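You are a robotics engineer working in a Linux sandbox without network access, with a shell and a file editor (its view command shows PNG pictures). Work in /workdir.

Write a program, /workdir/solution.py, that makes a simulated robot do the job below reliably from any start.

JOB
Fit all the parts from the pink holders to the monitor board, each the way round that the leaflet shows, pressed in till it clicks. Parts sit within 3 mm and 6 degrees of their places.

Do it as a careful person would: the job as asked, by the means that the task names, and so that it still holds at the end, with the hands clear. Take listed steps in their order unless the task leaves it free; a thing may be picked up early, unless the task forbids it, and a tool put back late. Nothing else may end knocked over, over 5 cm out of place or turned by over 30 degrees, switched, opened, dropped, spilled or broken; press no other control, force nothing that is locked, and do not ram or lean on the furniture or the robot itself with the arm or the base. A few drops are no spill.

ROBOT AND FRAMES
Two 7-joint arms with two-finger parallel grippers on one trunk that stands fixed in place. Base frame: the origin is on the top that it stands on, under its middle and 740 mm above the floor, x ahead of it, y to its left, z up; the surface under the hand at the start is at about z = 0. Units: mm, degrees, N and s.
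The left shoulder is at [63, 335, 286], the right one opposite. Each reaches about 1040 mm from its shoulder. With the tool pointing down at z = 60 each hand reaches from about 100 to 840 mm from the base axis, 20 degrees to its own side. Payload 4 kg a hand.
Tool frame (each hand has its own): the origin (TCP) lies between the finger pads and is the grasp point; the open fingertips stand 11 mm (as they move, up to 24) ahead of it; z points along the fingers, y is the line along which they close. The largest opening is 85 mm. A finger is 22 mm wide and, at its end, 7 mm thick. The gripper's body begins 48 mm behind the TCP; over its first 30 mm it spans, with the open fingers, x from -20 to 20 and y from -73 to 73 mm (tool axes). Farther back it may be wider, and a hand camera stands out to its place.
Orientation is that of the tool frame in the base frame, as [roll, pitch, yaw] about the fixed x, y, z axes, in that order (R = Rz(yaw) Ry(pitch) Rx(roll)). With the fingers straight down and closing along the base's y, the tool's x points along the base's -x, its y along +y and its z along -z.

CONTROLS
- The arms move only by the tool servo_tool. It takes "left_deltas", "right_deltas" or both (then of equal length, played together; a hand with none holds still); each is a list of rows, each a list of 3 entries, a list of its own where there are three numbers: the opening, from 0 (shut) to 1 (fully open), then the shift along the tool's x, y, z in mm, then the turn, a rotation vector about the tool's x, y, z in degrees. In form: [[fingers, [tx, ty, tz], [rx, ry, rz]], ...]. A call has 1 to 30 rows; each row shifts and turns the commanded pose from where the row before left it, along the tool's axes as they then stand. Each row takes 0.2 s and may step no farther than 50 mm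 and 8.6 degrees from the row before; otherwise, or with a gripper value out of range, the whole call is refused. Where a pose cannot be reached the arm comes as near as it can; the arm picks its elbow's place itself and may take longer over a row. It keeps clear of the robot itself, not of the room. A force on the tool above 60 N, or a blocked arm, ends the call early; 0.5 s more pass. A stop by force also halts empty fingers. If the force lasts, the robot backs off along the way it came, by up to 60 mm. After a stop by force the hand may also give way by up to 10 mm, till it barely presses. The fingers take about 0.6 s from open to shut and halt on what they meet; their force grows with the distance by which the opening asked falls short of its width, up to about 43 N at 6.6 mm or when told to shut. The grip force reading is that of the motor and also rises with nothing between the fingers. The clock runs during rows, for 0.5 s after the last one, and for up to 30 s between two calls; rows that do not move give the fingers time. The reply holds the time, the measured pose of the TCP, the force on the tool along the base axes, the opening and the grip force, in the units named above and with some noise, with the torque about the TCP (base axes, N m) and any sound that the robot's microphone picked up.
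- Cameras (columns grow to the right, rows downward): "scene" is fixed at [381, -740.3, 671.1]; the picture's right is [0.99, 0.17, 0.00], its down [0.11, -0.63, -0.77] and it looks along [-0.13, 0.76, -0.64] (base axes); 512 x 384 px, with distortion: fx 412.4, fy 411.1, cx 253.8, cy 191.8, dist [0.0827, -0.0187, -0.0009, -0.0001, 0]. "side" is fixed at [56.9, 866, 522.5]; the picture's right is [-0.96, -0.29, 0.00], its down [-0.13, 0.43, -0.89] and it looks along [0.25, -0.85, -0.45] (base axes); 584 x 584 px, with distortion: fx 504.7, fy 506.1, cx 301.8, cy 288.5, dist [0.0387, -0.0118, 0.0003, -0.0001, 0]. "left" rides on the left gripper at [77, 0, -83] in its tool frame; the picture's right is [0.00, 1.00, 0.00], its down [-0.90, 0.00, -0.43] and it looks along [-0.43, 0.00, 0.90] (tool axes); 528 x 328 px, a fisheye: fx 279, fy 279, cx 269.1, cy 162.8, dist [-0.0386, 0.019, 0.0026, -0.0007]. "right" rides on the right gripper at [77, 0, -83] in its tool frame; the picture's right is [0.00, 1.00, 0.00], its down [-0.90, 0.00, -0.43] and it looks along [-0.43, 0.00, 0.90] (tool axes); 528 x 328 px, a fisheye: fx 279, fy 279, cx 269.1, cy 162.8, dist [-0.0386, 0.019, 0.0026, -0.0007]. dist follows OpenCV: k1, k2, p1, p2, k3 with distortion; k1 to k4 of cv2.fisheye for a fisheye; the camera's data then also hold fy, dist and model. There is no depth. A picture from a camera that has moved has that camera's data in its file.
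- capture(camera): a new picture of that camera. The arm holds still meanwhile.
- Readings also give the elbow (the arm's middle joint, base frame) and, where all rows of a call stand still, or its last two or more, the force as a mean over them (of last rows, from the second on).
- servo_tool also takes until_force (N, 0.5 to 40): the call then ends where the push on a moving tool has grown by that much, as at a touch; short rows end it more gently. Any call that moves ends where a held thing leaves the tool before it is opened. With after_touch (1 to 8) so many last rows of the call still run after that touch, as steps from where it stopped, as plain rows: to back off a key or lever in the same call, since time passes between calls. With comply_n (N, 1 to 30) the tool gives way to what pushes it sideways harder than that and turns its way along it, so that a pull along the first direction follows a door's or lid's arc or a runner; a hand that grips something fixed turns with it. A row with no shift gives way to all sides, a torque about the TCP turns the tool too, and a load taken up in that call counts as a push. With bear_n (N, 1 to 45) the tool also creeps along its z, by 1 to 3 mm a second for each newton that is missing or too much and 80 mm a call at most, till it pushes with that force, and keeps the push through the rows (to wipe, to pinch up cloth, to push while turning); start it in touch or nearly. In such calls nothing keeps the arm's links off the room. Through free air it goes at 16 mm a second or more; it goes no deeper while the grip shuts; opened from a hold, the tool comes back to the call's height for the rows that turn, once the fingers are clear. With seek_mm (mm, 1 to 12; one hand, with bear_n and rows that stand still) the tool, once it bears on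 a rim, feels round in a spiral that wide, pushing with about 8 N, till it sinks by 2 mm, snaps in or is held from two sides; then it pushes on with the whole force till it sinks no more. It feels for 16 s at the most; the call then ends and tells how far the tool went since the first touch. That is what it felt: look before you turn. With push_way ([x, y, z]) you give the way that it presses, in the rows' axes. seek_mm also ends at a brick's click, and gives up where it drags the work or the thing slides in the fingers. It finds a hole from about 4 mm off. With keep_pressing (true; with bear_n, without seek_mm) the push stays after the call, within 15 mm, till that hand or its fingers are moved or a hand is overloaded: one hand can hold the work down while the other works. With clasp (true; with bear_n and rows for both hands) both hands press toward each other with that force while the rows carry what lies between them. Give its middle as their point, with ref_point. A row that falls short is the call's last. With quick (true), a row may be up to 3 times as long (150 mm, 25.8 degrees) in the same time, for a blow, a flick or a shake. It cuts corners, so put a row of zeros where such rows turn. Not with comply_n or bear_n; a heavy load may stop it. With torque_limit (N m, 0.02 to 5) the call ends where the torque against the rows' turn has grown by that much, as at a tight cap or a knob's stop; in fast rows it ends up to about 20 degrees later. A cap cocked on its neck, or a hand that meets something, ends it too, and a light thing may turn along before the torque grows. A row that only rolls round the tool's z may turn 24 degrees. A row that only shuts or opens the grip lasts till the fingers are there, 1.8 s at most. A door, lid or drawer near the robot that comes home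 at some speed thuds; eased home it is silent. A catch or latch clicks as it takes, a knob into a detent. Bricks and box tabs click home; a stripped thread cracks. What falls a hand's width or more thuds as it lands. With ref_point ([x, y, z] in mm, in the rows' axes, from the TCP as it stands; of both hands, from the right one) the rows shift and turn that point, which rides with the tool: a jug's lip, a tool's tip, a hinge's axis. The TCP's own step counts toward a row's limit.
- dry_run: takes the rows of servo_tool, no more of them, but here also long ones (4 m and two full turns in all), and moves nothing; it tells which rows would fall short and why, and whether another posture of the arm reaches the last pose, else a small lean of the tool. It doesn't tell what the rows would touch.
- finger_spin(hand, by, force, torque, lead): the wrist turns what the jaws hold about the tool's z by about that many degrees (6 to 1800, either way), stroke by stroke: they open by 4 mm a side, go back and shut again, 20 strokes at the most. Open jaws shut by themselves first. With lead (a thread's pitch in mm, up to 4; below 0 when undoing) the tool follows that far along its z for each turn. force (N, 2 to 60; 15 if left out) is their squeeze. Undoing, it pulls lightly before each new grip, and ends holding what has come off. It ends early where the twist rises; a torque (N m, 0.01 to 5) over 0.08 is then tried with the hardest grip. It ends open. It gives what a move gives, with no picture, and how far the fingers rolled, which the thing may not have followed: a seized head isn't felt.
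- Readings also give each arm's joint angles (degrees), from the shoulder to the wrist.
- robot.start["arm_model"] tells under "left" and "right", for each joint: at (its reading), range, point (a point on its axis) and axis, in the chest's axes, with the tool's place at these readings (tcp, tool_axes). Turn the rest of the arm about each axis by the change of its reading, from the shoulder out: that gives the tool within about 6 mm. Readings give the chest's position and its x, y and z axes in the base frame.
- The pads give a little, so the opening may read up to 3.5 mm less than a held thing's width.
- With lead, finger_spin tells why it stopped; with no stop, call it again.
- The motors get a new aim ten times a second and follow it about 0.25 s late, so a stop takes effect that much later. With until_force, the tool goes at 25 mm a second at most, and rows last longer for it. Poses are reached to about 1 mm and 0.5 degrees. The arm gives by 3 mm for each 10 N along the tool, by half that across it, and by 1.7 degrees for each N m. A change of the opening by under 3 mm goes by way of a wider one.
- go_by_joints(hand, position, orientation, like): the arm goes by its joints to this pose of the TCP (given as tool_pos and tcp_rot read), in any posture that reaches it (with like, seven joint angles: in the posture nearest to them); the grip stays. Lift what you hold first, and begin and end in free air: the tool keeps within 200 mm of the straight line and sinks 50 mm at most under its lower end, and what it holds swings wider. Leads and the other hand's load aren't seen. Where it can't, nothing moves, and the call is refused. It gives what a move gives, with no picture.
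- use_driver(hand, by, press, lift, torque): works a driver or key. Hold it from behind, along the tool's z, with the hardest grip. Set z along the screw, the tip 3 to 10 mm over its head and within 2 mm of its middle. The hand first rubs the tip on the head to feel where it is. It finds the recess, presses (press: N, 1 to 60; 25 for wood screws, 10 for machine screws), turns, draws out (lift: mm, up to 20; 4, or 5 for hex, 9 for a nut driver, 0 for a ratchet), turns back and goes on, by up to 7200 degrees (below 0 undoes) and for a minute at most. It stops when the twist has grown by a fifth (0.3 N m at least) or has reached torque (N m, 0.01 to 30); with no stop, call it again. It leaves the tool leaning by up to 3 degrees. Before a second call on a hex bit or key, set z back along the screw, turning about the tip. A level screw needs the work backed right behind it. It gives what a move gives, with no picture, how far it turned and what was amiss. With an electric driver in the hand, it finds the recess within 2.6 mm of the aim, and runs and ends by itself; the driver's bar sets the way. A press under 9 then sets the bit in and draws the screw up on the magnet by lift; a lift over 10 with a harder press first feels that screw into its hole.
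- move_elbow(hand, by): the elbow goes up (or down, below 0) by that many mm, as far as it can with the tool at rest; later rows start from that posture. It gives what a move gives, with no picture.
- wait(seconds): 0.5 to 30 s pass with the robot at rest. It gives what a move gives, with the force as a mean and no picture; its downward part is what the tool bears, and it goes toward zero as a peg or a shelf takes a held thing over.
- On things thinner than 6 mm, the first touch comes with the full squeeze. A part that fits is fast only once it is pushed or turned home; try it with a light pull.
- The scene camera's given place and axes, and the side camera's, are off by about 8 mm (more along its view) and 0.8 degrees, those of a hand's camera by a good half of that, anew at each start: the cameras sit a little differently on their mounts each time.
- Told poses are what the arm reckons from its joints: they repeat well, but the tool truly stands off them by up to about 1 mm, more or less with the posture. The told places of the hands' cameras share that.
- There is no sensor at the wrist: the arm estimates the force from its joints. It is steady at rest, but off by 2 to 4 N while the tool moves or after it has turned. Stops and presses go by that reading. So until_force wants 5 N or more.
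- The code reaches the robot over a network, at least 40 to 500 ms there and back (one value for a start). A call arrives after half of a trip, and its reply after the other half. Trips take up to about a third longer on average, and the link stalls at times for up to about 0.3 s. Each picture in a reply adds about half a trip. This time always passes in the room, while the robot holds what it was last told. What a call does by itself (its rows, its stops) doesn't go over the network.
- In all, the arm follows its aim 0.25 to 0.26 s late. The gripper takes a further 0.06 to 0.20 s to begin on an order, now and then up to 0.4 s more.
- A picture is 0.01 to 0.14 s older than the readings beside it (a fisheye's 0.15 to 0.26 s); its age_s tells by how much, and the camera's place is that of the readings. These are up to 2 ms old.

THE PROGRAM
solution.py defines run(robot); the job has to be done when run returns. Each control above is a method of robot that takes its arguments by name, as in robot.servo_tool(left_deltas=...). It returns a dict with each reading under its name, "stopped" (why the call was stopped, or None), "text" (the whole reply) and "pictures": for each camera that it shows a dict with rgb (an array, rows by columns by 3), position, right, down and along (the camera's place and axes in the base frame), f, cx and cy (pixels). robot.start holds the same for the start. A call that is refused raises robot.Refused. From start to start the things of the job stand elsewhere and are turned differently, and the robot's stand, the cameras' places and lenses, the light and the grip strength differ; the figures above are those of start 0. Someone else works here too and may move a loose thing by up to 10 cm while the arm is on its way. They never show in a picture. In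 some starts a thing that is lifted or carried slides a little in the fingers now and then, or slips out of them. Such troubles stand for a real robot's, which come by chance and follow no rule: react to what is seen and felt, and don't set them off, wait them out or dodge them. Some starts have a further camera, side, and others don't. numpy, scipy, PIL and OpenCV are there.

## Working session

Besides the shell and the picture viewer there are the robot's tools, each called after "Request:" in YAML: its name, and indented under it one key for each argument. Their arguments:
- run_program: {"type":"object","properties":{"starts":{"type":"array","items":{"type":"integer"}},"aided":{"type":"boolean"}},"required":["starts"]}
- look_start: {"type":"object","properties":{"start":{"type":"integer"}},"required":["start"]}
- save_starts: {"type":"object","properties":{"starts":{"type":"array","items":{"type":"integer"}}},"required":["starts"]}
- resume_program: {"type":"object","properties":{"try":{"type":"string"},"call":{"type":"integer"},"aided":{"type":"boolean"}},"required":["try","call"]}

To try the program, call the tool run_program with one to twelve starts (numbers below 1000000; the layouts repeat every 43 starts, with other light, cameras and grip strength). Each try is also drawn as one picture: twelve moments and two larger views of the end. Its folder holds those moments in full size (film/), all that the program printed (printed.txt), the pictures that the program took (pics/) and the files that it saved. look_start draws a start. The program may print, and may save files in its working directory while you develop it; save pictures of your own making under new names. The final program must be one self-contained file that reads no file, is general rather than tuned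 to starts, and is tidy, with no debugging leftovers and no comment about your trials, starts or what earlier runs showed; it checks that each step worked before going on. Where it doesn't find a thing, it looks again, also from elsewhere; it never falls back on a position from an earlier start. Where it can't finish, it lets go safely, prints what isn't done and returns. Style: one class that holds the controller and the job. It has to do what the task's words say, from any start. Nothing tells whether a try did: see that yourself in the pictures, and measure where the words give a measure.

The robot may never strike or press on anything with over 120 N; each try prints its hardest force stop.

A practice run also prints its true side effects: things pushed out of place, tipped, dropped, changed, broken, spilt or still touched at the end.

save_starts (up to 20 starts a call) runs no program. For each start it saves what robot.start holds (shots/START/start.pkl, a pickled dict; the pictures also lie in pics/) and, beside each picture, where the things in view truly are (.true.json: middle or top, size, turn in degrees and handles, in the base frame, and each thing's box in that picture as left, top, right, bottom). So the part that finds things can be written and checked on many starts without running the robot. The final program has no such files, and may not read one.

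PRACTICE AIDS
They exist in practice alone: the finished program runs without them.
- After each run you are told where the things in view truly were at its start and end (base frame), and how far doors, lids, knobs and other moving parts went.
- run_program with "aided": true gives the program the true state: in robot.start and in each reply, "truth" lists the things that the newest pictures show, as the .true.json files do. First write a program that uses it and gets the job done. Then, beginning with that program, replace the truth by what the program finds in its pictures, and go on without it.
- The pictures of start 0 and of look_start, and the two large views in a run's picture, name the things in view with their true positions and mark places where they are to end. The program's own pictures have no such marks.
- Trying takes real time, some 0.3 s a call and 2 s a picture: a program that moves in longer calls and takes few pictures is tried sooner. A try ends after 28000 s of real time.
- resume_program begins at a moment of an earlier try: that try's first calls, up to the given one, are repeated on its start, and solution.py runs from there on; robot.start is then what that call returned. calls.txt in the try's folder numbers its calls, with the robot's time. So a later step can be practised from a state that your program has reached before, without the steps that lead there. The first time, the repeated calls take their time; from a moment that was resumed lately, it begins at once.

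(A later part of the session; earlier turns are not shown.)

```bash
cd /workdir && sed -n 760,1130p solution.py
```

```text
            cells = np.indices(area.shape).reshape(2, -1).T + low + MAP_CORNER + 0.5
            above = apply(inverse(place), np.c_[cells, np.full(len(cells), 2500)])
            depth = cast(body([solid]), above, np.broadcast_to(-place[2, :3], above.shape))[0]
            np.maximum(area, 2500 - depth.reshape(area.shape), out=area)
    return heights


def widened(heights, margin):
    return cv2.dilate(heights, cv2.getStructuringElement(cv2.MORPH_ELLIPSE, (2 * margin + 1,) * 2))


def height_at(heights, points):
    cells = np.clip(points[..., :2] - MAP_CORNER, 0, MAP_SIZE - 1).astype(int)
    return heights[cells[..., 0], cells[..., 1]]


def clearance(heights, points):
    """How far a set of points, or each of several sets, keeps above a height map."""
    return (points[..., 2] - height_at(heights, points)).min(-1, initial=1e3)


def bench_grid(step, height=0):
    """Points all over the bench; the height is a number or a map."""
    grid = np.dstack(np.meshgrid(np.arange(-20, 740, step), np.arange(-520, 600, step), indexing='ij')).astype(float)
    return np.dstack([grid, height_at(height, grid) if np.ndim(height) else np.full(grid.shape[:2], height)])


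def sharpness(view, points):
    """How many pixels of a view fall on a square mm of the bench at these points."""
    offsets = view.pose[:3, 3] - points
    return view.focal.prod() * offsets[..., 2] / np.linalg.norm(offsets, axis=-1) ** 3


def mosaic(views, grid, materials, things):
    """For each material, the share of the views that show it at each point of the grid."""
    total, weight = np.zeros((len(NAMES), *grid.shape[:2]), np.float32), np.full(grid.shape[:2], 0.05)
    for view in views:
        near = np.abs(grid - view.pose[:3, 3]).max(2) < 1.1 * view.pose[2, 3] + 50
        area = np.ix_(near.any(1), near.any(0))
        if near.any():
            layers, seen = beliefs(view, grid[area], materials, things)
            detail = sharpness(view, grid[area]) * seen
            weight[area] += detail
            for index in {TABLE, *materials}:
                total[index][area] += detail * np.maximum(layers[index], 0)
    return total / weight


def best_views(views, point, things, count=3):
    """The views that show a point in most detail."""
    def shows(view):
        offset, pixel = point - view.pose[:3, 3], project(view, point)
        framed = (pixel > 12).all() and (pixel < np.array(view.rgb.shape[1::-1]) - 12).all()
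        return (framed and offset @ view.pose[:3, 2] > 0
                and first_met(view, unit(offset)[None], things)[0][0] > np.linalg.norm(offset) - 20)
    return sorted(filter(shows, views), key=lambda view: -sharpness(view, point))[:count]


# ---------------------------------------------------------------- finding things

def match_slab(layer, step, inside, ring):
    """The pose, facing the robot, at which a rectangle best covers a layer and a ring round it does not.

    Both are given as (x from, x to, y from, y to). Also gives the difference in cover, at best 1.
    """
    reach = int(math.hypot(max(np.abs(ring[:2])), max(np.abs(ring[2:]))) / step) + 1
    cells = np.dstack(np.meshgrid(*[np.arange(-reach, reach + 1) * step] * 2, indexing='ij'))
    best = -1, None
    for yaw in np.arange(-135, -44, 1.5):
        x, y = np.moveaxis(cells @ yawed(yaw)[:2, :2], 2, 0)
        core, whole = (np.clip(np.minimum.reduce([x - a, b - x, y - c, d - y]) / step + 0.5, 0, 1)
                       for a, b, c, d in (inside, ring))
        kernel = core / core.sum() - (whole - core) / (whole - core).sum()
        scores = cv2.filter2D(layer, -1, kernel, borderType=cv2.BORDER_CONSTANT)
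        if scores.max() > best[0]:
            best = scores.max(), yawed(yaw, bench_grid(step).reshape(-1, 3)[scores.argmax()])
    return best[1], best[0]


def find_board(views):
    """The board's pose to a few mm, or None."""
    layer = mosaic(views, bench_grid(2.5, 15), {BOARD}, [(model('stand'), np.eye(4))])[BOARD]
    place, cover = match_slab(layer, 2.5, (-118, 118, -78, 78), (-138, 138, -98, 98))
    return place if cover > 0.3 else None


def find_holders(views, things):
    """The holders as (shape, pose) things; each is told from the other by its sockets."""
    grid = bench_grid(2.5, 5)
    layer, found = mosaic(views, grid, {PINK}, things)[PINK], []
    for _ in range(2):
        place, cover = match_slab(layer, 2.5, (-76, 76, -128, 128), (-90, 90, -142, 142))
        if cover > 0.3:
            layer[(np.abs(apply(inverse(place), grid)[..., :2]) < (80, 132)).all(2)] = 0
            near = best_views(views, place[:3, 3], things)
            fits = [(model(kind), *fit_edges(near, model(kind), place, LEVEL, (4, 3, 2, 1.5), things, 3))
                    for kind in ('wide holder', 'short holder')]
            found.append(max(fits, key=lambda fit: fit[2])[:2])
    return found


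def find_bench(bare):
    """Which points of the grid are on the bench, from the layer of where it shows."""
    labels = ndimage.label(ndimage.binary_opening(bare > 0.4, iterations=2))[0]
    return ndimage.grey_closing(ndimage.binary_fill_holes(labels == np.bincount(labels[labels > 0]).argmax()), 24)


def find_leaflet(views, bare, board):
    """The pose of the leaflet's sheet, from the patch beyond the board where it hides the bench; or None."""
    local = apply(inverse(board), bench_grid(2.5))
    layer = np.maximum(0, 1 - 2 * bare) * (np.abs(local[..., :2] - (0, 185)) < (440, 100)).all(2)
    place, cover = match_slab(layer, 2.5, (-210, 210, 0, 25), (-235, 235, -25, 25))
    if cover < 0.3:
        return None
    return fit_edges(views, model('sheet'), place @ pose(turn=(LEAFLET_SLOPE, 0, 0)), LEVEL, (4, 3, 2), step=4)[0]


def calibrate(views, board):
    """Corrects the places of one hand camera's views so that all show the same board.

    Gives the correction, the board's pose, and how many views showed the board.
    """
    corners, mount = np.array([(x, y, 20) for x in (-80, 80) for y in (-55, 55)]), np.eye(4)
    for reaches in ((9, 7, 5, 3, 2, 1.5), (6, 4, 2, 1.5)):
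        sightings = []
        for view in views:
            place, share = fit_edges([view], model('board'), board, (10, 10, 10, 1, 1, 3), reaches, step=2.5)
            if share > 0.38:
                weight = 200 / math.dist(view.pose[:3, 3], board[:3, 3])
                sightings.append((view.pose, apply(inverse(view.pose) @ place, corners), weight))

        def errors(x):
            wanted = apply(board @ yawed(x[8], (x[6], x[7], 0)), corners)
            return np.concatenate([x * np.r_[[0.05] * 3, [0.5] * 3, [0.02] * 3]] + [
                weight * (apply(eye @ pose(x[:3], x[3:6]), seen) - wanted).ravel() for eye, seen, weight in sightings])

        x = least_squares(errors, np.zeros(9), loss='cauchy').x
        mount, board = mount @ pose(x[:3], x[3:6]), board @ yawed(x[8], (x[6], x[7], 0))
        for view in views:
            view.pose = view.pose @ pose(x[:3], x[3:6])
    return mount, board, len(sightings)


def fit_part(views, kind, near, ground, things):
    """The part of this kind near a point, on the ground's height map or leaning on the things round it."""
    radius = np.linalg.norm(model(kind).size) / 2 + 3
    around = height_at(ground, near + radius * np.linspace(0, 1, 12)[:, None, None] * sphere(100))
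    levels, counts = np.unique(around.round(1), return_counts=True)
    floors = list(levels[np.argsort(-counts)[:3]])
    floors += [level - PIN_LENGTH for level in floors if level in SOCKET_TOPS]
    crowded = any(math.dist(place[:2, 3], near[:2]) < radius + shape.size.max() / 2 < 100 for shape, place in things)
    return search_pose(views, kind, near, floors, things, crowded or len(levels) > 1)


def likeness(views, kind, grid, bench, things):
    """How much each point of the grid looks like the middle of a blob in this kind's colours."""
    shape, points = model(kind), surface(kind, 1.2)
    shares = np.bincount(points.material, points.area, len(NAMES)) / points.area.sum()
    layers, cells = mosaic(views, grid, set(shape.material), things) * bench, math.sqrt(shape.area) / 2.5
    score = np.zeros(grid.shape[:2])
    for index in set(shape.material):
        inner, outer = (cv2.GaussianBlur(layers[index], (0, 0), cells * width) for width in (0.3, 0.9))
        score += np.minimum(2 * (inner - outer), shares[index])
    return cv2.GaussianBlur(score, (0, 0), 0.3 * cells)


def spot_part(views, kind, bench, ground, things, least):
    """Looks all over the views for a part that is not yet among the things; None where none has the least quality."""
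    size, floor = model(kind).size, cv2.blur(widened(ground, 8), (15, 15))
    grids = np.array([bench_grid(2.5, floor + rise) for rise in np.arange(min(size) / 2 + 2, size[2], 18)])
    score, best = np.array([likeness(views, kind, grid, bench, things) for grid in grids]), None
    for _ in range(5):
        near, peak = grids.reshape(-1, 3)[score.argmax()], score.max()
        score[np.linalg.norm(grids[..., :2] - near[:2], axis=-1) < 10 + size.max() / 2] = 0
        chosen = best_views(views, near, things)
        if peak > 0.1 and chosen and least < 0.8:
            part = fit_part(chosen, kind, near, ground, things)
            merit = min(part.quality, 1.5 * part.edges)
            best, least = (part, merit) if merit > least else (best, least)
    return best


def find_in_socket(views, kind, seat, things):
    """The part that the views show standing in a socket, or None. It may have the socket's own colour."""
    views = best_views(views, apply(seat, model(kind).centre), things, 4) or views[:1]
    seen = track(views, kind, seat, (1, 1, 2, 2, 2, 2), things)
    return seen if seen.quality > 0.4 and sits(seen, seat, 8) else None


# ---------------------------------------------------------------- routes

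TRAVEL_FLOOR = 62
ARM_GIRTH = 52 * np.array([(1, 0, 0), (-1, 0, 0), (0, 1, 0), (0, -1, 0), (0, 0, -1)])
# From roomy to tight: margin beside the fingers, opening beyond the part's width, and the cost of so little room.
FITS = (3, 14, 0), (2, 8, 0.25), (1, 4, 1.2)


def room_among(things):
    """Height maps of the things: as they are, for gripping beside them, and for travelling over them."""
    heights = height_map(things)
    tall = widened(heights * (heights > 290), 8)
    return SimpleNamespace(heights=heights, nearby=ndimage.maximum_filter(heights, 81),
                           gripping=[np.maximum(tall, widened(heights, margin)) for margin, _, _ in FITS],
                           travel=np.maximum(widened(heights, 6) + 6, TRAVEL_FLOOR))


def arm_is_clear(arm, room):
    return clearance(room.travel, (arm[:, :, None] + ARM_GIRTH).reshape(len(arm), -1, 3)) > 0


def clear_postures(hand, tool, room):
    joints, costs = postures(hand, tool)
    clear = arm_is_clear(arm_at(hand, joints)[1], room) if len(joints) else []
    return joints[clear], costs[clear]


def lifted(tool, points, room):
    """The tool's pose raised till its points are free to travel."""
    return pose((0, 0, max(0, 5 - clearance(room.travel, apply(tool, points))))) @ tool


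def joint_gap(first, second):
    return np.abs(first - second).max(-1)


def postures_over(hand, above, below, room):
    """The postures at the upper pose from which the hand can go straight to the lower one, with their costs."""
    (joints, costs), (lower, lower_costs) = clear_postures(hand, above, room), clear_postures(hand, below, room)
    onward = np.where(joint_gap(joints[:, None], lower) < 30, lower_costs, np.inf).min(1, initial=np.inf)
    costs = np.maximum(costs, onward)
    order = np.argsort(costs)[:np.isfinite(costs).sum()]
    return joints[order], costs[order]


def hop_is_clear(hand, first, second, points, room):
    """Whether the arm may go from one (joints, tool pose) to another with all joints turning evenly.

    An arm that begins too near to something may do so, as long as it draws away.
    """
    tools, arm = arm_at(hand, np.linspace(first[0], second[0], int(joint_gap(first[0], second[0]) / 1.5) + 3))
    path = tools[:, :3, 3]
    path += np.linspace(first[1][:3, 3] - path[0], 0, len(path))
    if path[:, 2].min() < path[[0, -1], 2].min() - 35:
        return False
    if np.linalg.norm(path - np.linspace(path[0], path[-1], len(path)), axis=1).max() > 175:
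        return False
    girth = arm[:, :, None] + ARM_GIRTH
    hits = (girth[..., 2] < height_at(room.travel, girth)).sum((1, 2))
    if hits[hits.argmin():].any() or hits.max() > hits[0] + 2 * bool(hits[0]):
        return False
    return clearance(room.travel, apply(tools[1:], points)).min() > 0


def plan_route(hand, start, goal, below, points, room, refused, strays):
    """The (joints, tool pose) stops on a short, low and clear way from the start to the goal pose, or None.

    The strays are changes of the joints that lead from either end of the way to further stops worth trying.
    """
    ends, end_costs = postures_over(hand, goal, below, room)
    chosen = []
    for index, joints in enumerate(ends):
        if len(chosen) < 6 and all(joint_gap(joints, ends[other]) > 30 for other in chosen):
            chosen.append(index)
    if not chosen:
        return None
    ends = ends[chosen]
    stops, tolls = [start] + [(joints, goal) for joints in ends], [0, *(60 * end_costs[chosen])]
    wanted = [(start[0], start[1])] + [(joints, goal) for joints in ends[:3]]
    for end, share in itertools.product(ends[:3], (0.25, 0.5, 0.75)):
        joints = start[0] + share * (end - start[0])
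        wanted.append((joints, lifted(arm_at(hand, joints)[0][0], points, room)))
    wanted += [(like, yawed(yaw, (x, y * SIDES[hand], 130)) @ DOWN) for like in (start[0], ends[0])
               for x, y in ((300, 130), (330, 400)) for yaw in range(0, 360, 90)]
    for like, swing in itertools.product((start[0], ends[0]), (15, 40)):
        straight = np.array([swing, 12, 0, 130, like[4], math.copysign(12, like[5]), like[6]])
        wanted.append((straight, arm_at(hand, straight)[0][0]))
    for index, stray in enumerate(strays):
        joints = (start[0] if index % 2 else ends[index // 2 % len(ends)]) + stray
        wanted.append((joints, lifted(arm_at(hand, joints)[0][0], points, room)))
    for (like, tool), rise in itertools.product(wanted, (15, 70, 180)):
        tool = pose((0, 0, rise)) @ tool
        joints, costs = clear_postures(hand, tool, room)
        if len(joints) and tool[2, 3] < 520 and tool[0, 3] > 0:
            stops.append((joints[(joint_gap(joints, like) + 10 * costs).argmin()], tool))
            tolls.append(30 + max(0, tool[2, 3] - max(start[1][2, 3], goal[2, 3])))
    joints = np.array([stop[0] for stop in stops])
    still_to_go = (joint_gap(joints[:, None], ends) + tolls[1:len(ends) + 1]).min(1)
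    still_to_go[1:len(ends) + 1] = 0
    queue, reached = [(0, 0, [0])], set()
    while queue:
        _, cost, route = heapq.heappop(queue)
        last = route[-1]
        if last in reached or len(route) == 2 and any(joint_gap(joints[last], other) < 8 for other in refused):
            continue
        if last and not hop_is_clear(hand, stops[route[-2]], stops[last], points, room):
            continue
        if 1 <= last <= len(ends):
            return [stops[index] for index in route[1:]]
        reached.add(last)
        for index, total in enumerate(cost + joint_gap(joints, joints[last]) + tolls):
            if index not in reached:
                heapq.heappush(queue, (total + still_to_go[index], total, route + [index]))
    return None


def plan_views(hand, joints, point, room, things, turn):
    """Three tool poses from which a hand's camera sees a point from different sides, and their cost."""
    options, outward = [], unit((point - shoulder(hand)) * (1, 1, 0))
    for yaw, aside, lean in itertools.product(range(0, 360, 30), (-80, -40, 0, 40, 80), (0, 22)):
        tool = pose(turn=lean * np.cross((0, 0, 1), outward)) @ yawed(yaw + turn) @ DOWN
        sight = tool[:3, :3] @ yawed(aside)[:3, :3] @ (-0.5, 0, 0.866)
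        tool[:3, 3] = point - 195 * sight - tool[:3, :3] @ CAMERA
        rise = lifted(tool, hand_points(FULL_OPENING, 12), room)[2, 3] - tool[2, 3]
        tool[2, 3] += rise
        eye = apply(tool, CAMERA)
        hidden = any(cast(shape, apply(inverse(place), eye), unit(point - eye)[None] @ place[:3, :3])[0][0]
                     < math.dist(point, eye) - 25 for shape, place in things)
        reachable, costs = clear_postures(hand, tool, room) if rise < 50 and not hidden else ([], [])
        if len(reachable):
            cost = 0.3 * costs[0] + rise / 30 + lean / 40 + (abs(sight[2] + 0.84) / 0.12) ** 2
            options.append((tool, reachable[0], cost, unit(sight * (1, 1, 0))))
    if len(options) < 3:
        return [], np.inf
    tools, stances, costs, sides = (np.array(column) for column in zip(*options))
    chosen, total = [], 0
    for _ in range(3):
        costs_now = costs + joint_gap(stances, joints) / 120
        index = costs_now.argmin()
        chosen.append(tools[index])
        total, joints = total + costs_now[index], stances[index]
        costs = costs + 3 * np.maximum(0, sides @ sides[index]) ** 2 + 0.3 * (1 + sides @ sides[index])
    return chosen, total


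# ---------------------------------------------------------------- grips

def symmetry(kind):
    return 24 if kind in ROUND else 2 if kind in EITHER_WAY else 1


@lru_cache(None)
def grips(kind):
    """The ways to hold a part, grouped by how the tool is turned in the part's frame.

    A group's shifts lead, in the tool's axes, from the part's centre to the TCP. A grip costs little where
    the pads touch a wide patch, well inside their edges and over the part's axis. The rim of a flat part slips
    off the very fingertips.
    """
    shape, groups = model(kind), []
    points, step = shell(shape.solids, 1) - shape.centre, 1 if min(shape.size) < 6 else 1.5
    sideways = [(yawed(heading), 0) for heading in range(0, 360 // symmetry(kind), 90)]
    endways = [(pose(turn=(roll, 0, 0)), 1) for roll in (90, -90) if kind not in FLAT + ('buzzer',)]
    for (frame, toll), lean in itertools.product(sideways + endways, np.arange(-180, 180, 7.5)):
        tool = pose(shape.centre) @ frame @ pose(turn=(0, lean, 0)) @ DOWN
        local = points @ tool[:3, :3]
        width = 2 * local[:, 1].max()
        face = min((local[side * local[:, 1] > width / 2 - 0.25] for side in (1, -1)), key=len) * (1, 0, 1)
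        face = face[np.linspace(0, len(face) - 1, min(len(face), 157)).astype(int)]
        reach, first = min(np.abs(face[:, 0]).max() + 9, 22), face[:, 2].min() - tip(width)
        shifts = np.array([(x, 0, first + z) for x in spaced(-reach, reach, 1.3 * step)
                           for z in np.arange(1, 28, step)])
        pad = face - shifts[:, None]
        inside = np.minimum(11 - np.abs(pad[..., 0]), tip(width) - pad[..., 2])
        weight = np.clip(inside / 1.5, 1e-9, 1)
        weight /= weight.sum(1, keepdims=True)
        middle = weight @ face
        spread = np.sqrt(np.maximum(0, weight @ (face ** 2).sum(1) - (middle ** 2).sum(1)))
        lever = np.linalg.norm((middle @ tool[:3, :3].T)[:, :2], axis=1)
        costs = (0.04 * np.maximum(0, 8 - inside.max(1)) ** 2 + 3 / (spread + 0.5) + 1.5 * (lever / (spread + 1)) ** 2
                 + 0.3 * ((middle - shifts)[:, 0] / 11) ** 2 + width / 80 + toll
                 + (kind in FLAT) * 0.8 * np.maximum(0, 4.2 - inside.max(1)) ** 2)
```

```bash
cd /workdir && sed -n 1130,1560p solution.py
```

```text
                 + (kind in FLAT) * 0.8 * np.maximum(0, 4.2 - inside.max(1)) ** 2)
        keep = (inside.max(1) > 1.2) & (costs < 5 + toll) & (local[:, 2].min() - shifts[:, 2] > tip(width) - 48)
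        if keep.any():
            groups.append(SimpleNamespace(tool=tool, lean=lean, width=width, shifts=shifts[keep], costs=costs[keep]))
    return groups


def way_out(tool):
    """The direction nearest to straight up in which the open fingers slide off a part."""
    return unit((0, 0, 1) - tool[2, 1] * tool[:3, 1])


def opening_for(width, extra):
    return min(FULL_OPENING, math.ceil(width + extra))


def carrying(width):
    """The opening to ask for that holds a part without flinging it out."""
    return max(width - 3.5, 4.6) if width > 6 else 0


def finger_room(tool, width, shifts, room):
    """For each shift of a tool pose, the cost of the room round the hand and the opening that fits there."""
    costs, openings, offsets = np.full(len(shifts), np.inf), np.zeros(len(shifts)), shifts @ tool[:3, :3].T
    steps = (0,) if abs(tool[2, 1]) < 0.1 else (0, 10, 25)

    def gaps(points, heights, chosen):
        points = np.vstack([apply(tool, points) + step * way_out(tool) for step in steps])
        points = points[points[:, 2] + offsets[:, 2].min() < height_at(room.nearby, points) + 3]
        return clearance(heights, points + offsets[chosen, None])

    shut = gaps(pad_points(width), room.gripping[-1], slice(None))
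    for (_, extra, toll), heights in zip(FITS, room.gripping):
        chosen, opening = np.flatnonzero(np.isinf(costs) & (shut > 0.7)), opening_for(width, extra)
        if len(chosen):
            gap = np.minimum(shut[chosen], gaps(hand_points(opening, 4), heights, chosen))
            costs[chosen] = np.where(gap > 0.7, toll + 0.1 * np.maximum(0, 2.5 - gap) ** 2, np.inf)
            openings[chosen] = opening
    return costs, openings


def pose_above(tool, points, room):
    """The pose from which the fingers come down on a part, and to which they go back."""
    above = tool
    for _ in range(3):
        above = pose(way_out(tool) * (lifted(above, points, room)[2, 3] - above[2, 3]) / way_out(tool)[2]) @ above
    return above


def hold_costs(tool, width, shifts, room):
    """By hand and shift, what it costs to come down to a tool pose and to go up again; and the openings."""
    tight, openings = finger_room(tool, width, shifts, room)
    awkward = np.full(len(SIDES), np.inf)
    if np.isfinite(tight).any():
        below = tool @ pose(np.median(shifts[tight < tight.min() + 1], 0))
        above = pose((0, 0, 20)) @ pose_above(below, hand_points(opening_for(width, 14), 12), room)
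        if above[2, 3] - below[2, 3] < 150:
            awkward = [postures_over(hand, above, below, room)[1].min(initial=np.inf) for hand in SIDES]
    return tight + 0.3 * np.array(awkward)[:, None], openings


def equivalent(place, count):
    return np.array([place @ yawed(angle) for angle in range(0, 360, 360 // count)])


def sits(part, seat, height=3):
    """Whether a part stands in its socket the right way round, no higher than so much above its seat."""
    seats = equivalent(seat, 90 if part.kind in ROUND else symmetry(part.kind))
    askew = min(angle_between(part.place, place) for place in seats)
    offset = apply(part.place, model(part.kind).centre) - apply(seat, model(part.kind).centre)
    return askew < 3 + height and np.linalg.norm(offset[:2]) < 0.5 + height / 2 and abs(offset[2]) < height


def leaning_cost(tools, steepest, dislike):
    """The cost of a tool's tilt, and of the slant of the line along which its fingers close."""
    tilt = np.degrees(np.arccos(np.clip(-tools[..., 2, 2], -1, 1)))
    slant = np.degrees(np.arcsin(np.minimum(1, np.abs(tools[..., 2, 1]))))
    return np.where((tilt < steepest) & (slant < 35), (tilt / dislike) ** 2 + (slant / 20) ** 2, np.inf)


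def site(kind, place, room, steepest, dislike, unknown_spin=False):
    """What it costs to hold a part at a place with the tool tilted by no more than the steepest angle.

    The costs of a group of grips, by equivalent pose of the part, hand and shift, are worked out on demand.
    With an unknown spin, the place has to suit the part however its pins turn out to stand.
    """
    groups, places = grips(kind), equivalent(place, symmetry(kind))
    tools = places @ np.array([group.tool for group in groups])[:, None]
    leaning = leaning_cost(tools, steepest, dislike)

    @lru_cache(None)
    def costs(index):
        group = groups[index]
        total = np.full((len(places), len(SIDES), len(group.shifts)), np.inf)
        openings = np.zeros((len(places), len(group.shifts)))
        for variant in np.flatnonzero(np.isfinite(leaning[index])):
            total[variant], openings[variant] = hold_costs(tools[index, variant], group.width, group.shifts, room)
        if unknown_spin:
            total = np.minimum(*np.split(total, 2)).max(0)
        return total + leaning[index, :, None, None], openings

    return SimpleNamespace(places=places, least=leaning.min(1), costs=costs)


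def plan_grip(kind, source, target, tolls, limit=14):
    """The best grip that suits two sites, or None. The tolls are further costs by hand and group."""
    groups, best = grips(kind), None
    bounds = source.least + target.least + tolls.min(0) + [group.costs.min() for group in groups]
    for index in np.argsort(bounds):
        if bounds[index] + 0.3 > limit:
            break
        group, (taking, openings) = groups[index], source.costs(index)
        if np.isinf(taking).all():
            continue
        giving = target.costs(index)[0]
        total = taking.min(0) + giving.min(0) + group.costs + tolls[:, index, None]
        if total.min() < limit:
            limit, (side, shift) = total.min(), np.unravel_index(total.argmin(), total.shape)
            first, second = taking[:, side, shift].argmin(), giving[:, side, shift].argmin()
            best = SimpleNamespace(
                kind=kind, cost=limit, hand=list(SIDES)[side], key=(side, index), width=group.width,
                tool=group.tool @ pose(group.shifts[shift]), opening=openings[first, shift],
                source=source.places[first], target=target.places[second])
    return best


def free_spots(bench, room, near, count):
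    """Places on the bare bench with room all round, the roomiest and nearest first."""
    grid = bench_grid(2.5)
    space = 2.5 * ndimage.distance_transform_edt(np.pad(bench & (height_at(room.heights, grid) == 0), 1))[1:-1, 1:-1]
    score = np.minimum(space, 70) - 0.04 * np.linalg.norm(grid - near, axis=2) - 0.2 * np.maximum(0, 200 - grid[..., 0])
    spots = []
    for _ in range(count):
        spots.append(grid.reshape(-1, 3)[score.argmax()])
        score[np.linalg.norm(grid - spots[-1], axis=2) < 110] = -1e3
    return spots


def resting_places(kind, spots):
    """Poses in which a part could be put down at these spots, the upright ones first.

    A flat part may also be let go on its edge, leaning so that it tips onto its pins.
    """
    turns = resting_turns(kind)[::2]
    turns = turns[(turns[:, 2, 2] > -0.2) & ((turns[:, 2, 2] < 0.99) | (kind not in TOP_HEAVY))]
    turns = distinct(kind, turns, turns[:, 2, 2], 60)
    if kind in FLAT:
        leaning = turns_with([(x, y, 0.27) for x, y in ((1, 0), (-1, 0), (0, 1), (0, -1))])
        turns = np.vstack([turns[turns[:, 2, 2] > 0.6], leaning[::2]])
    places = np.array([pose(spot - turn[:3, :3] @ model(kind).centre) @ turn for turn in turns for spot in spots])
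    places[:, 2, 3] -= lowest(kind, places)
    return places


def plan_detour(kind, source, seat, tolls, places, room):
    """A grip that moves a part to one of the places: if it can be, to one from which a grip reaches the seat."""
    best, least, found = None, np.inf, 0
    for place in places:
        rest = site(kind, place, room, 63, 50)
        first = plan_grip(kind, source, rest, tolls)
        if first:
            second = plan_grip(kind, rest, seat, 0 * tolls) if seat else first
            total = first.cost + 1.5 * (second.cost if second else 50)
            best, least = (first, total) if total < least else (best, least)
            found += second is not None
        if found == 6:
            break
    return best


def plan_touch(point, way, leans, room, tools):
    """The hand and the tool pose at which the shut fingertips best bear on a point and can go a way on; or None.

    The tools are the poses that the hands start from.
    """
    best, least = None, np.inf
    for yaw, lean in itertools.product(range(0, 360, 30), leans):
        turn = yawed(yaw) @ pose(turn=(0, lean, 0)) @ DOWN
        tool = pose(point) @ turn @ pose((11 * np.sign(round(turn[2, 0], 3)), 0, -tip(1)))
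        costs = np.max([hold_costs(pose(share * way + (0, 0, 1.5)) @ tool, 0, np.zeros((1, 3)), room)[0][:, 0]
                        for share in (0, 0.5, 1)], 0) + leaning_cost(tool, 70, 40)
        costs += [math.dist(start[:3, 3], point) / 1000 + angle_between(start, tool) / 500 for start in tools]
        if costs.min() < least:
            best, least = (list(SIDES)[costs.argmin()], tool), costs.min()
    return best


def ways_to_drag(part, bench, room, random):
    """The level shifts along which a part can slide, those that lead to most room first."""
    points = apply(part.place, shell(SHAPES[part.kind], 3))
    points += 2.5 * unit((points.mean(0) - points) * (1, 1, 0))
    ways = np.array([apply(yawed(yaw), (length, 0, 0)) for yaw in range(0, 360, 15) for length in (20, 45)])
    around = points.mean(0) + ways[:, None] + sphere(600) * 90
    cells = np.clip((around[..., :2] - bench_grid(2.5)[0, 0, :2]) / 2.5, 0, np.subtract(bench.shape, 1)).astype(int)
    hindrance = np.sqrt(np.minimum(height_at(room.heights, around), 100)) + 10 * ~bench[cells[..., 0], cells[..., 1]]
    crowding = (hindrance / (10 + 90 * np.linalg.norm(sphere(600)[:, :2], axis=1)) ** 2).sum(1)
    return [way for way in ways[np.argsort(crowding * random.uniform(1, 1.1, len(ways)))]
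            if clearance(room.heights, points + np.linspace(0.3, 1, 8)[:, None, None] * way).min() > -1.5]


# ---------------------------------------------------------------- the controller and the job

# For the left hand; the right one takes their mirror images.
PARKING = 180, 600, 320
SURVEY_POINTS = (230, 400, 260), (440, 390, 305), (380, 230, 240), (220, 170, 240), (330, 40, 240)
BOARD_VIEWS = (-90, 0, 230), (-170, -10, 190), (-20, 20, 200), (-90, 25, 185)
SPOTTING_ORDER = 'display', 'controller', 'clock', 'card', 'buzzer', 'relay', 'green plug', 'orange plug', 'knob', \
    'red fuse', 'yellow fuse'
ATTEMPTS = 16


class BoardAssembly:
    """Moves the arms, keeps a model of the bench, and fits the parts. Whatever goes wrong raises RuntimeError."""

    def __init__(self, robot):
        self.robot, self.readings, self.clicked = robot, robot.start, False
        self.random = np.random.default_rng(0)
        self.openings = dict.fromkeys(SIDES, FULL_OPENING)
        self.parked, self.pressed, self.fitted = set(), set(), set()
        self.tints = {hand: table_tint(robot.start['pictures'][hand]['rgb']) for hand in SIDES}
        self.mounts, self.table_colours = {}, {}
        self.board = self.bench = self.leaflet = self.held = None
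        self.holders, self.loose, self.surveys, self.doubtful = [], [], 0, True
        self.leniency = 0
        self.room = room_among([(model('stand'), np.eye(4)), (model('unseen'), np.eye(4))])

    # ------------------------------------------------------------ moving

    def command(self, control, **arguments):
        """Runs a control, and tells why it stopped early if it did."""
        self.readings = getattr(self.robot, control)(**arguments)
        heard, stopped = self.readings.get('heard', ''), self.readings['stopped']
        if 'snap' in heard or 'pop' in heard:
            self.clicked = heard.rfind('snap') > heard.rfind('pop')
        if self.held and stopped and 'left the tool' in stopped:
            self.lose_part()
        return stopped

    def tool(self, hand):
        turn = Rotation.from_euler('xyz', self.readings[f'{hand}_tcp_rot'], degrees=True)
        return pose(self.readings[f'{hand}_tool_pos'], turn.as_rotvec(degrees=True))

    def joints(self, hand):
        return np.array(self.readings[f'{hand}_joint angles'])

    def bulk(self, hand):
        """Points all over a hand and what it holds, in its tool frame."""
        points = hand_points(round(self.openings[hand]), 12)
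        if self.held and self.held.hand == hand:
            return np.vstack([points, apply(inverse(self.held.tool), shell(SHAPES[self.held.kind], 6))])
        return points

    def servo(self, hand, steps, **options):
        fingers = self.openings[hand] / FULL_OPENING
        rows = [[fingers, list(map(float, shift)), list(map(float, turn))] for shift, turn in steps]
        return self.command('servo_tool', **{f'{hand}_deltas': rows}, **options)

    def stand(self, hand, count, **options):
        return self.servo(hand, [((0, 0, 0), (0, 0, 0))] * count, **options)

    def set_fingers(self, hand, opening):
        if opening != self.openings[hand]:
            self.openings[hand] = opening
            self.stand(hand, 5)

    def glide(self, hand, goal, step=15, **options):
        """Goes straight to a tool pose, and tells whether it stopped on the way."""
        change = inverse(self.tool(hand)) @ goal
        shift, turn = change[:3, 3], rotation_of(change)
        count = min(28, math.ceil(max(np.linalg.norm(shift) / step, np.linalg.norm(turn) / 3, 1)))
        steps = [(shift @ pose(turn=turn * index / count)[:3, :3] / count, turn / count) for index in range(count)]
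        return self.servo(hand, steps + [((0, 0, 0), (0, 0, 0))] * (1 if options else 2), **options)

    def feel_to(self, hand, goal, slack):
        """Goes gently to a tool pose; something must not stop it more than the slack short of it."""
        for _ in range(3):
            before = math.dist(self.tool(hand)[:3, 3], goal[:3, 3])
            self.glide(hand, goal, 5, until_force=7)
            left = math.dist(self.tool(hand)[:3, 3], goal[:3, 3])
            if left < slack:
                return
            if before - left < 1.5:
                break
        self.doubtful = True
        raise RuntimeError('something is in the way')

    def rise(self, hand, *more_points):
        """Draws a hand up till it is free to travel."""
        points, here = np.vstack([self.bulk(hand), *more_points]), self.tool(hand)
        if clearance(self.room.travel, apply(here, points)) < 2:
            above = lifted(here, points, self.room) if self.held else pose_above(here, points, self.room)
            way = above[:3, 3] - here[:3, 3]
            self.glide(hand, pose(way * min(1, 150 / np.linalg.norm(way))) @ here, 10)

    def hop(self, hand, joints, tool, halvings=2):
        """Turns all joints evenly to a posture; where the robot declines, in two halves."""
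        angles = Rotation.from_matrix(tool[:3, :3]).as_euler('xyz', degrees=True)
        try:
            if self.command('go_by_joints', hand=hand, position=tool[:3, 3].tolist(), orientation=angles.tolist(),
                            like=joints.tolist()):
                self.doubtful = True
                raise RuntimeError('the arm was stopped on its way')
        except self.robot.Refused:
            if not halvings:
                raise
            middle = (self.joints(hand) + joints) / 2
            self.hop(hand, middle, arm_at(hand, middle)[0][0], halvings - 1)
            self.hop(hand, joints, tool, halvings - 1)

    def reaches(self, hand, goal, below=None, opening=None):
        """Takes a hand round everything to a tool pose, if it can, in a posture fit to go on to the pose below."""
        below, opening, refused = goal if below is None else below, opening or self.openings[hand], []
        if not len(postures_over(hand, goal, below, self.room)[0]):
            return False
        self.rise(hand, hand_points(round(opening), 12))
        self.set_fingers(hand, opening)
        self.parked.discard(hand)
        for count in (0, 12, 24, 24, 40):
            route = plan_route(hand, (self.joints(hand), self.tool(hand)), goal, below, self.bulk(hand), self.room,
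                               refused, self.random.normal(0, 25, (count, 7)))
            if not route:
                if count and self.tool(hand)[2, 3] < 200:
                    self.glide(hand, pose((0, 0, 50)) @ self.tool(hand), 10, until_force=10)
                continue
            try:
                for joints, tool in route:
                    self.hop(hand, joints, tool)
                return True
            except self.robot.Refused:
                if math.dist(self.tool(hand)[:3, 3], goal[:3, 3]) < 50 and angle_between(self.tool(hand), goal) < 20:
                    self.glide(hand, goal, 5, until_force=7)
                    return math.dist(self.tool(hand)[:3, 3], goal[:3, 3]) < 3
                refused.append(joints)
        return False

    def travel(self, hand, goal, below=None, opening=None):
        if not self.reaches(hand, goal, below, opening):
            raise RuntimeError('the arm finds no way')

    def travel_to_easiest(self, hand, goals):
        def effort(goal):
            joints, costs = clear_postures(hand, goal, self.room)
            return (costs + joint_gap(joints, self.joints(hand)) / 60).min(initial=np.inf)

        if not any(self.reaches(hand, goal) for goal in sorted(goals, key=effort)[:3]):
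            raise RuntimeError('the arm finds no way')

    def park(self, hand):
        if hand not in self.parked:
            place = np.multiply(PARKING, (1, SIDES[hand], 1))
            self.travel_to_easiest(hand, [yawed(yaw, place) @ DOWN for yaw in range(0, 360, 45)])
            self.parked.add(hand)

    def make_way_for(self, hand):
        self.park(OTHER[hand])

    # ------------------------------------------------------------ looking

    def look(self, hand):
        """A view from a hand's camera, with its colours balanced on the table."""
        self.command('wait', seconds=0.5)
        picture = self.robot.capture(camera=hand)['pictures'][hand]
        colour = table_colour(picture['rgb'], self.tints[hand])
        if colour is not None:
            self.table_colours[hand] = colour
        gain = np.float32(MATERIALS['table'][0]) / np.float32(self.table_colours.get(hand, MATERIALS['table'][0]))
        rgb = np.minimum(picture['rgb'] * gain, 255 * gain.min())
        turn = Rotation.from_matrix(np.transpose([picture[axis] for axis in ('right', 'down', 'along')]))
        return SimpleNamespace(
            pose=pose(picture['position'], turn.as_rotvec(degrees=True)) @ self.mounts.get(hand, np.eye(4)),
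            rgb=rgb, smooth=np.sqrt(cv2.GaussianBlur(rgb, (0, 0), 0.5) + 8), dist=picture['dist'],
            focal=np.array([picture['f'], picture['fy']]), centre=np.array([picture['cx'], picture['cy']]),
            fingers=(body(finger_solids(self.readings[f'{hand}_opening'])), self.tool(hand)))

    def look_from(self, hand, tools):
        """Views from those of the tool poses that the hand can reach."""
        self.make_way_for(hand)
        views, opening = [], self.openings[hand] if self.held else FULL_OPENING
        for tool in tools:
            tool = lifted(tool, np.vstack([self.bulk(hand), hand_points(round(opening), 12)]), self.room)
            if self.reaches(hand, tool, opening=opening):
                views.append(self.look(hand))
        return views

    def board_views(self, hand):
        return self.look_from(hand, [facing(self.board[:3, 3] + (0, 0, 15), yaw * SIDES[hand], pitch, distance)
                                     for yaw, pitch, distance in BOARD_VIEWS])

    def things(self, without=None):
        """All that is known to be on the bench, as (shape, pose)."""
        return [(model('stand'), np.eye(4)), (model('bench'), self.board), (model('leaflet'), self.leaflet),
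                (model('board'), self.board), *self.holders, *self.fitted_things(),
                *((model(part.kind), part.place) for part in self.others(without))]

    def others(self, part):
        return [other for other in self.loose if other is not part]

    def neighbours(self, part, reach):
        return [other for other in self.others(part) if math.dist(other.place[:3, 3], part.place[:3, 3]) < reach]

    def seat(self, step):
        return self.board @ pose(STEPS[step][1])

    def fitted_things(self, without=None):
        return [(model(KINDS[step]), self.seat(step)) for step in self.fitted if step != without]

    def unfitted(self):
        return [step for step in range(len(STEPS)) if step not in self.fitted]

    def ground(self):
        return height_map([(model('board'), self.board), *self.holders])

    def refit_board(self, views, reaches, things=()):
        """Updates the board's pose, and gives it as these views show it; None if they don't."""
        seen, share = fit_edges(views, model('board'), self.board, (5, 5, 1, 0.3, 0.3, 3), reaches,
                                [*self.fitted_things(), *things], 2.5)
        if share < 0.3:
            return None
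        self.board = yawed(math.degrees(math.atan2(seen[1, 0], seen[0, 0])), seen[:3, 3] * (1, 1, 0))
        return seen

    def survey(self):
        """Looks over the whole bench, each time from other places, and finds all that is on it.

        The more surveys one step takes, the poorer a likeness will do for a part: it may lie in deep shade.
        """
        by_hand, swing = {}, min(self.surveys, 1)
        self.surveys += 1
        for hand, side in SIDES.items():
            by_hand[hand] = self.look_from(hand, [
                yawed(-90 * side + swing * self.random.uniform(-35, 35),
```

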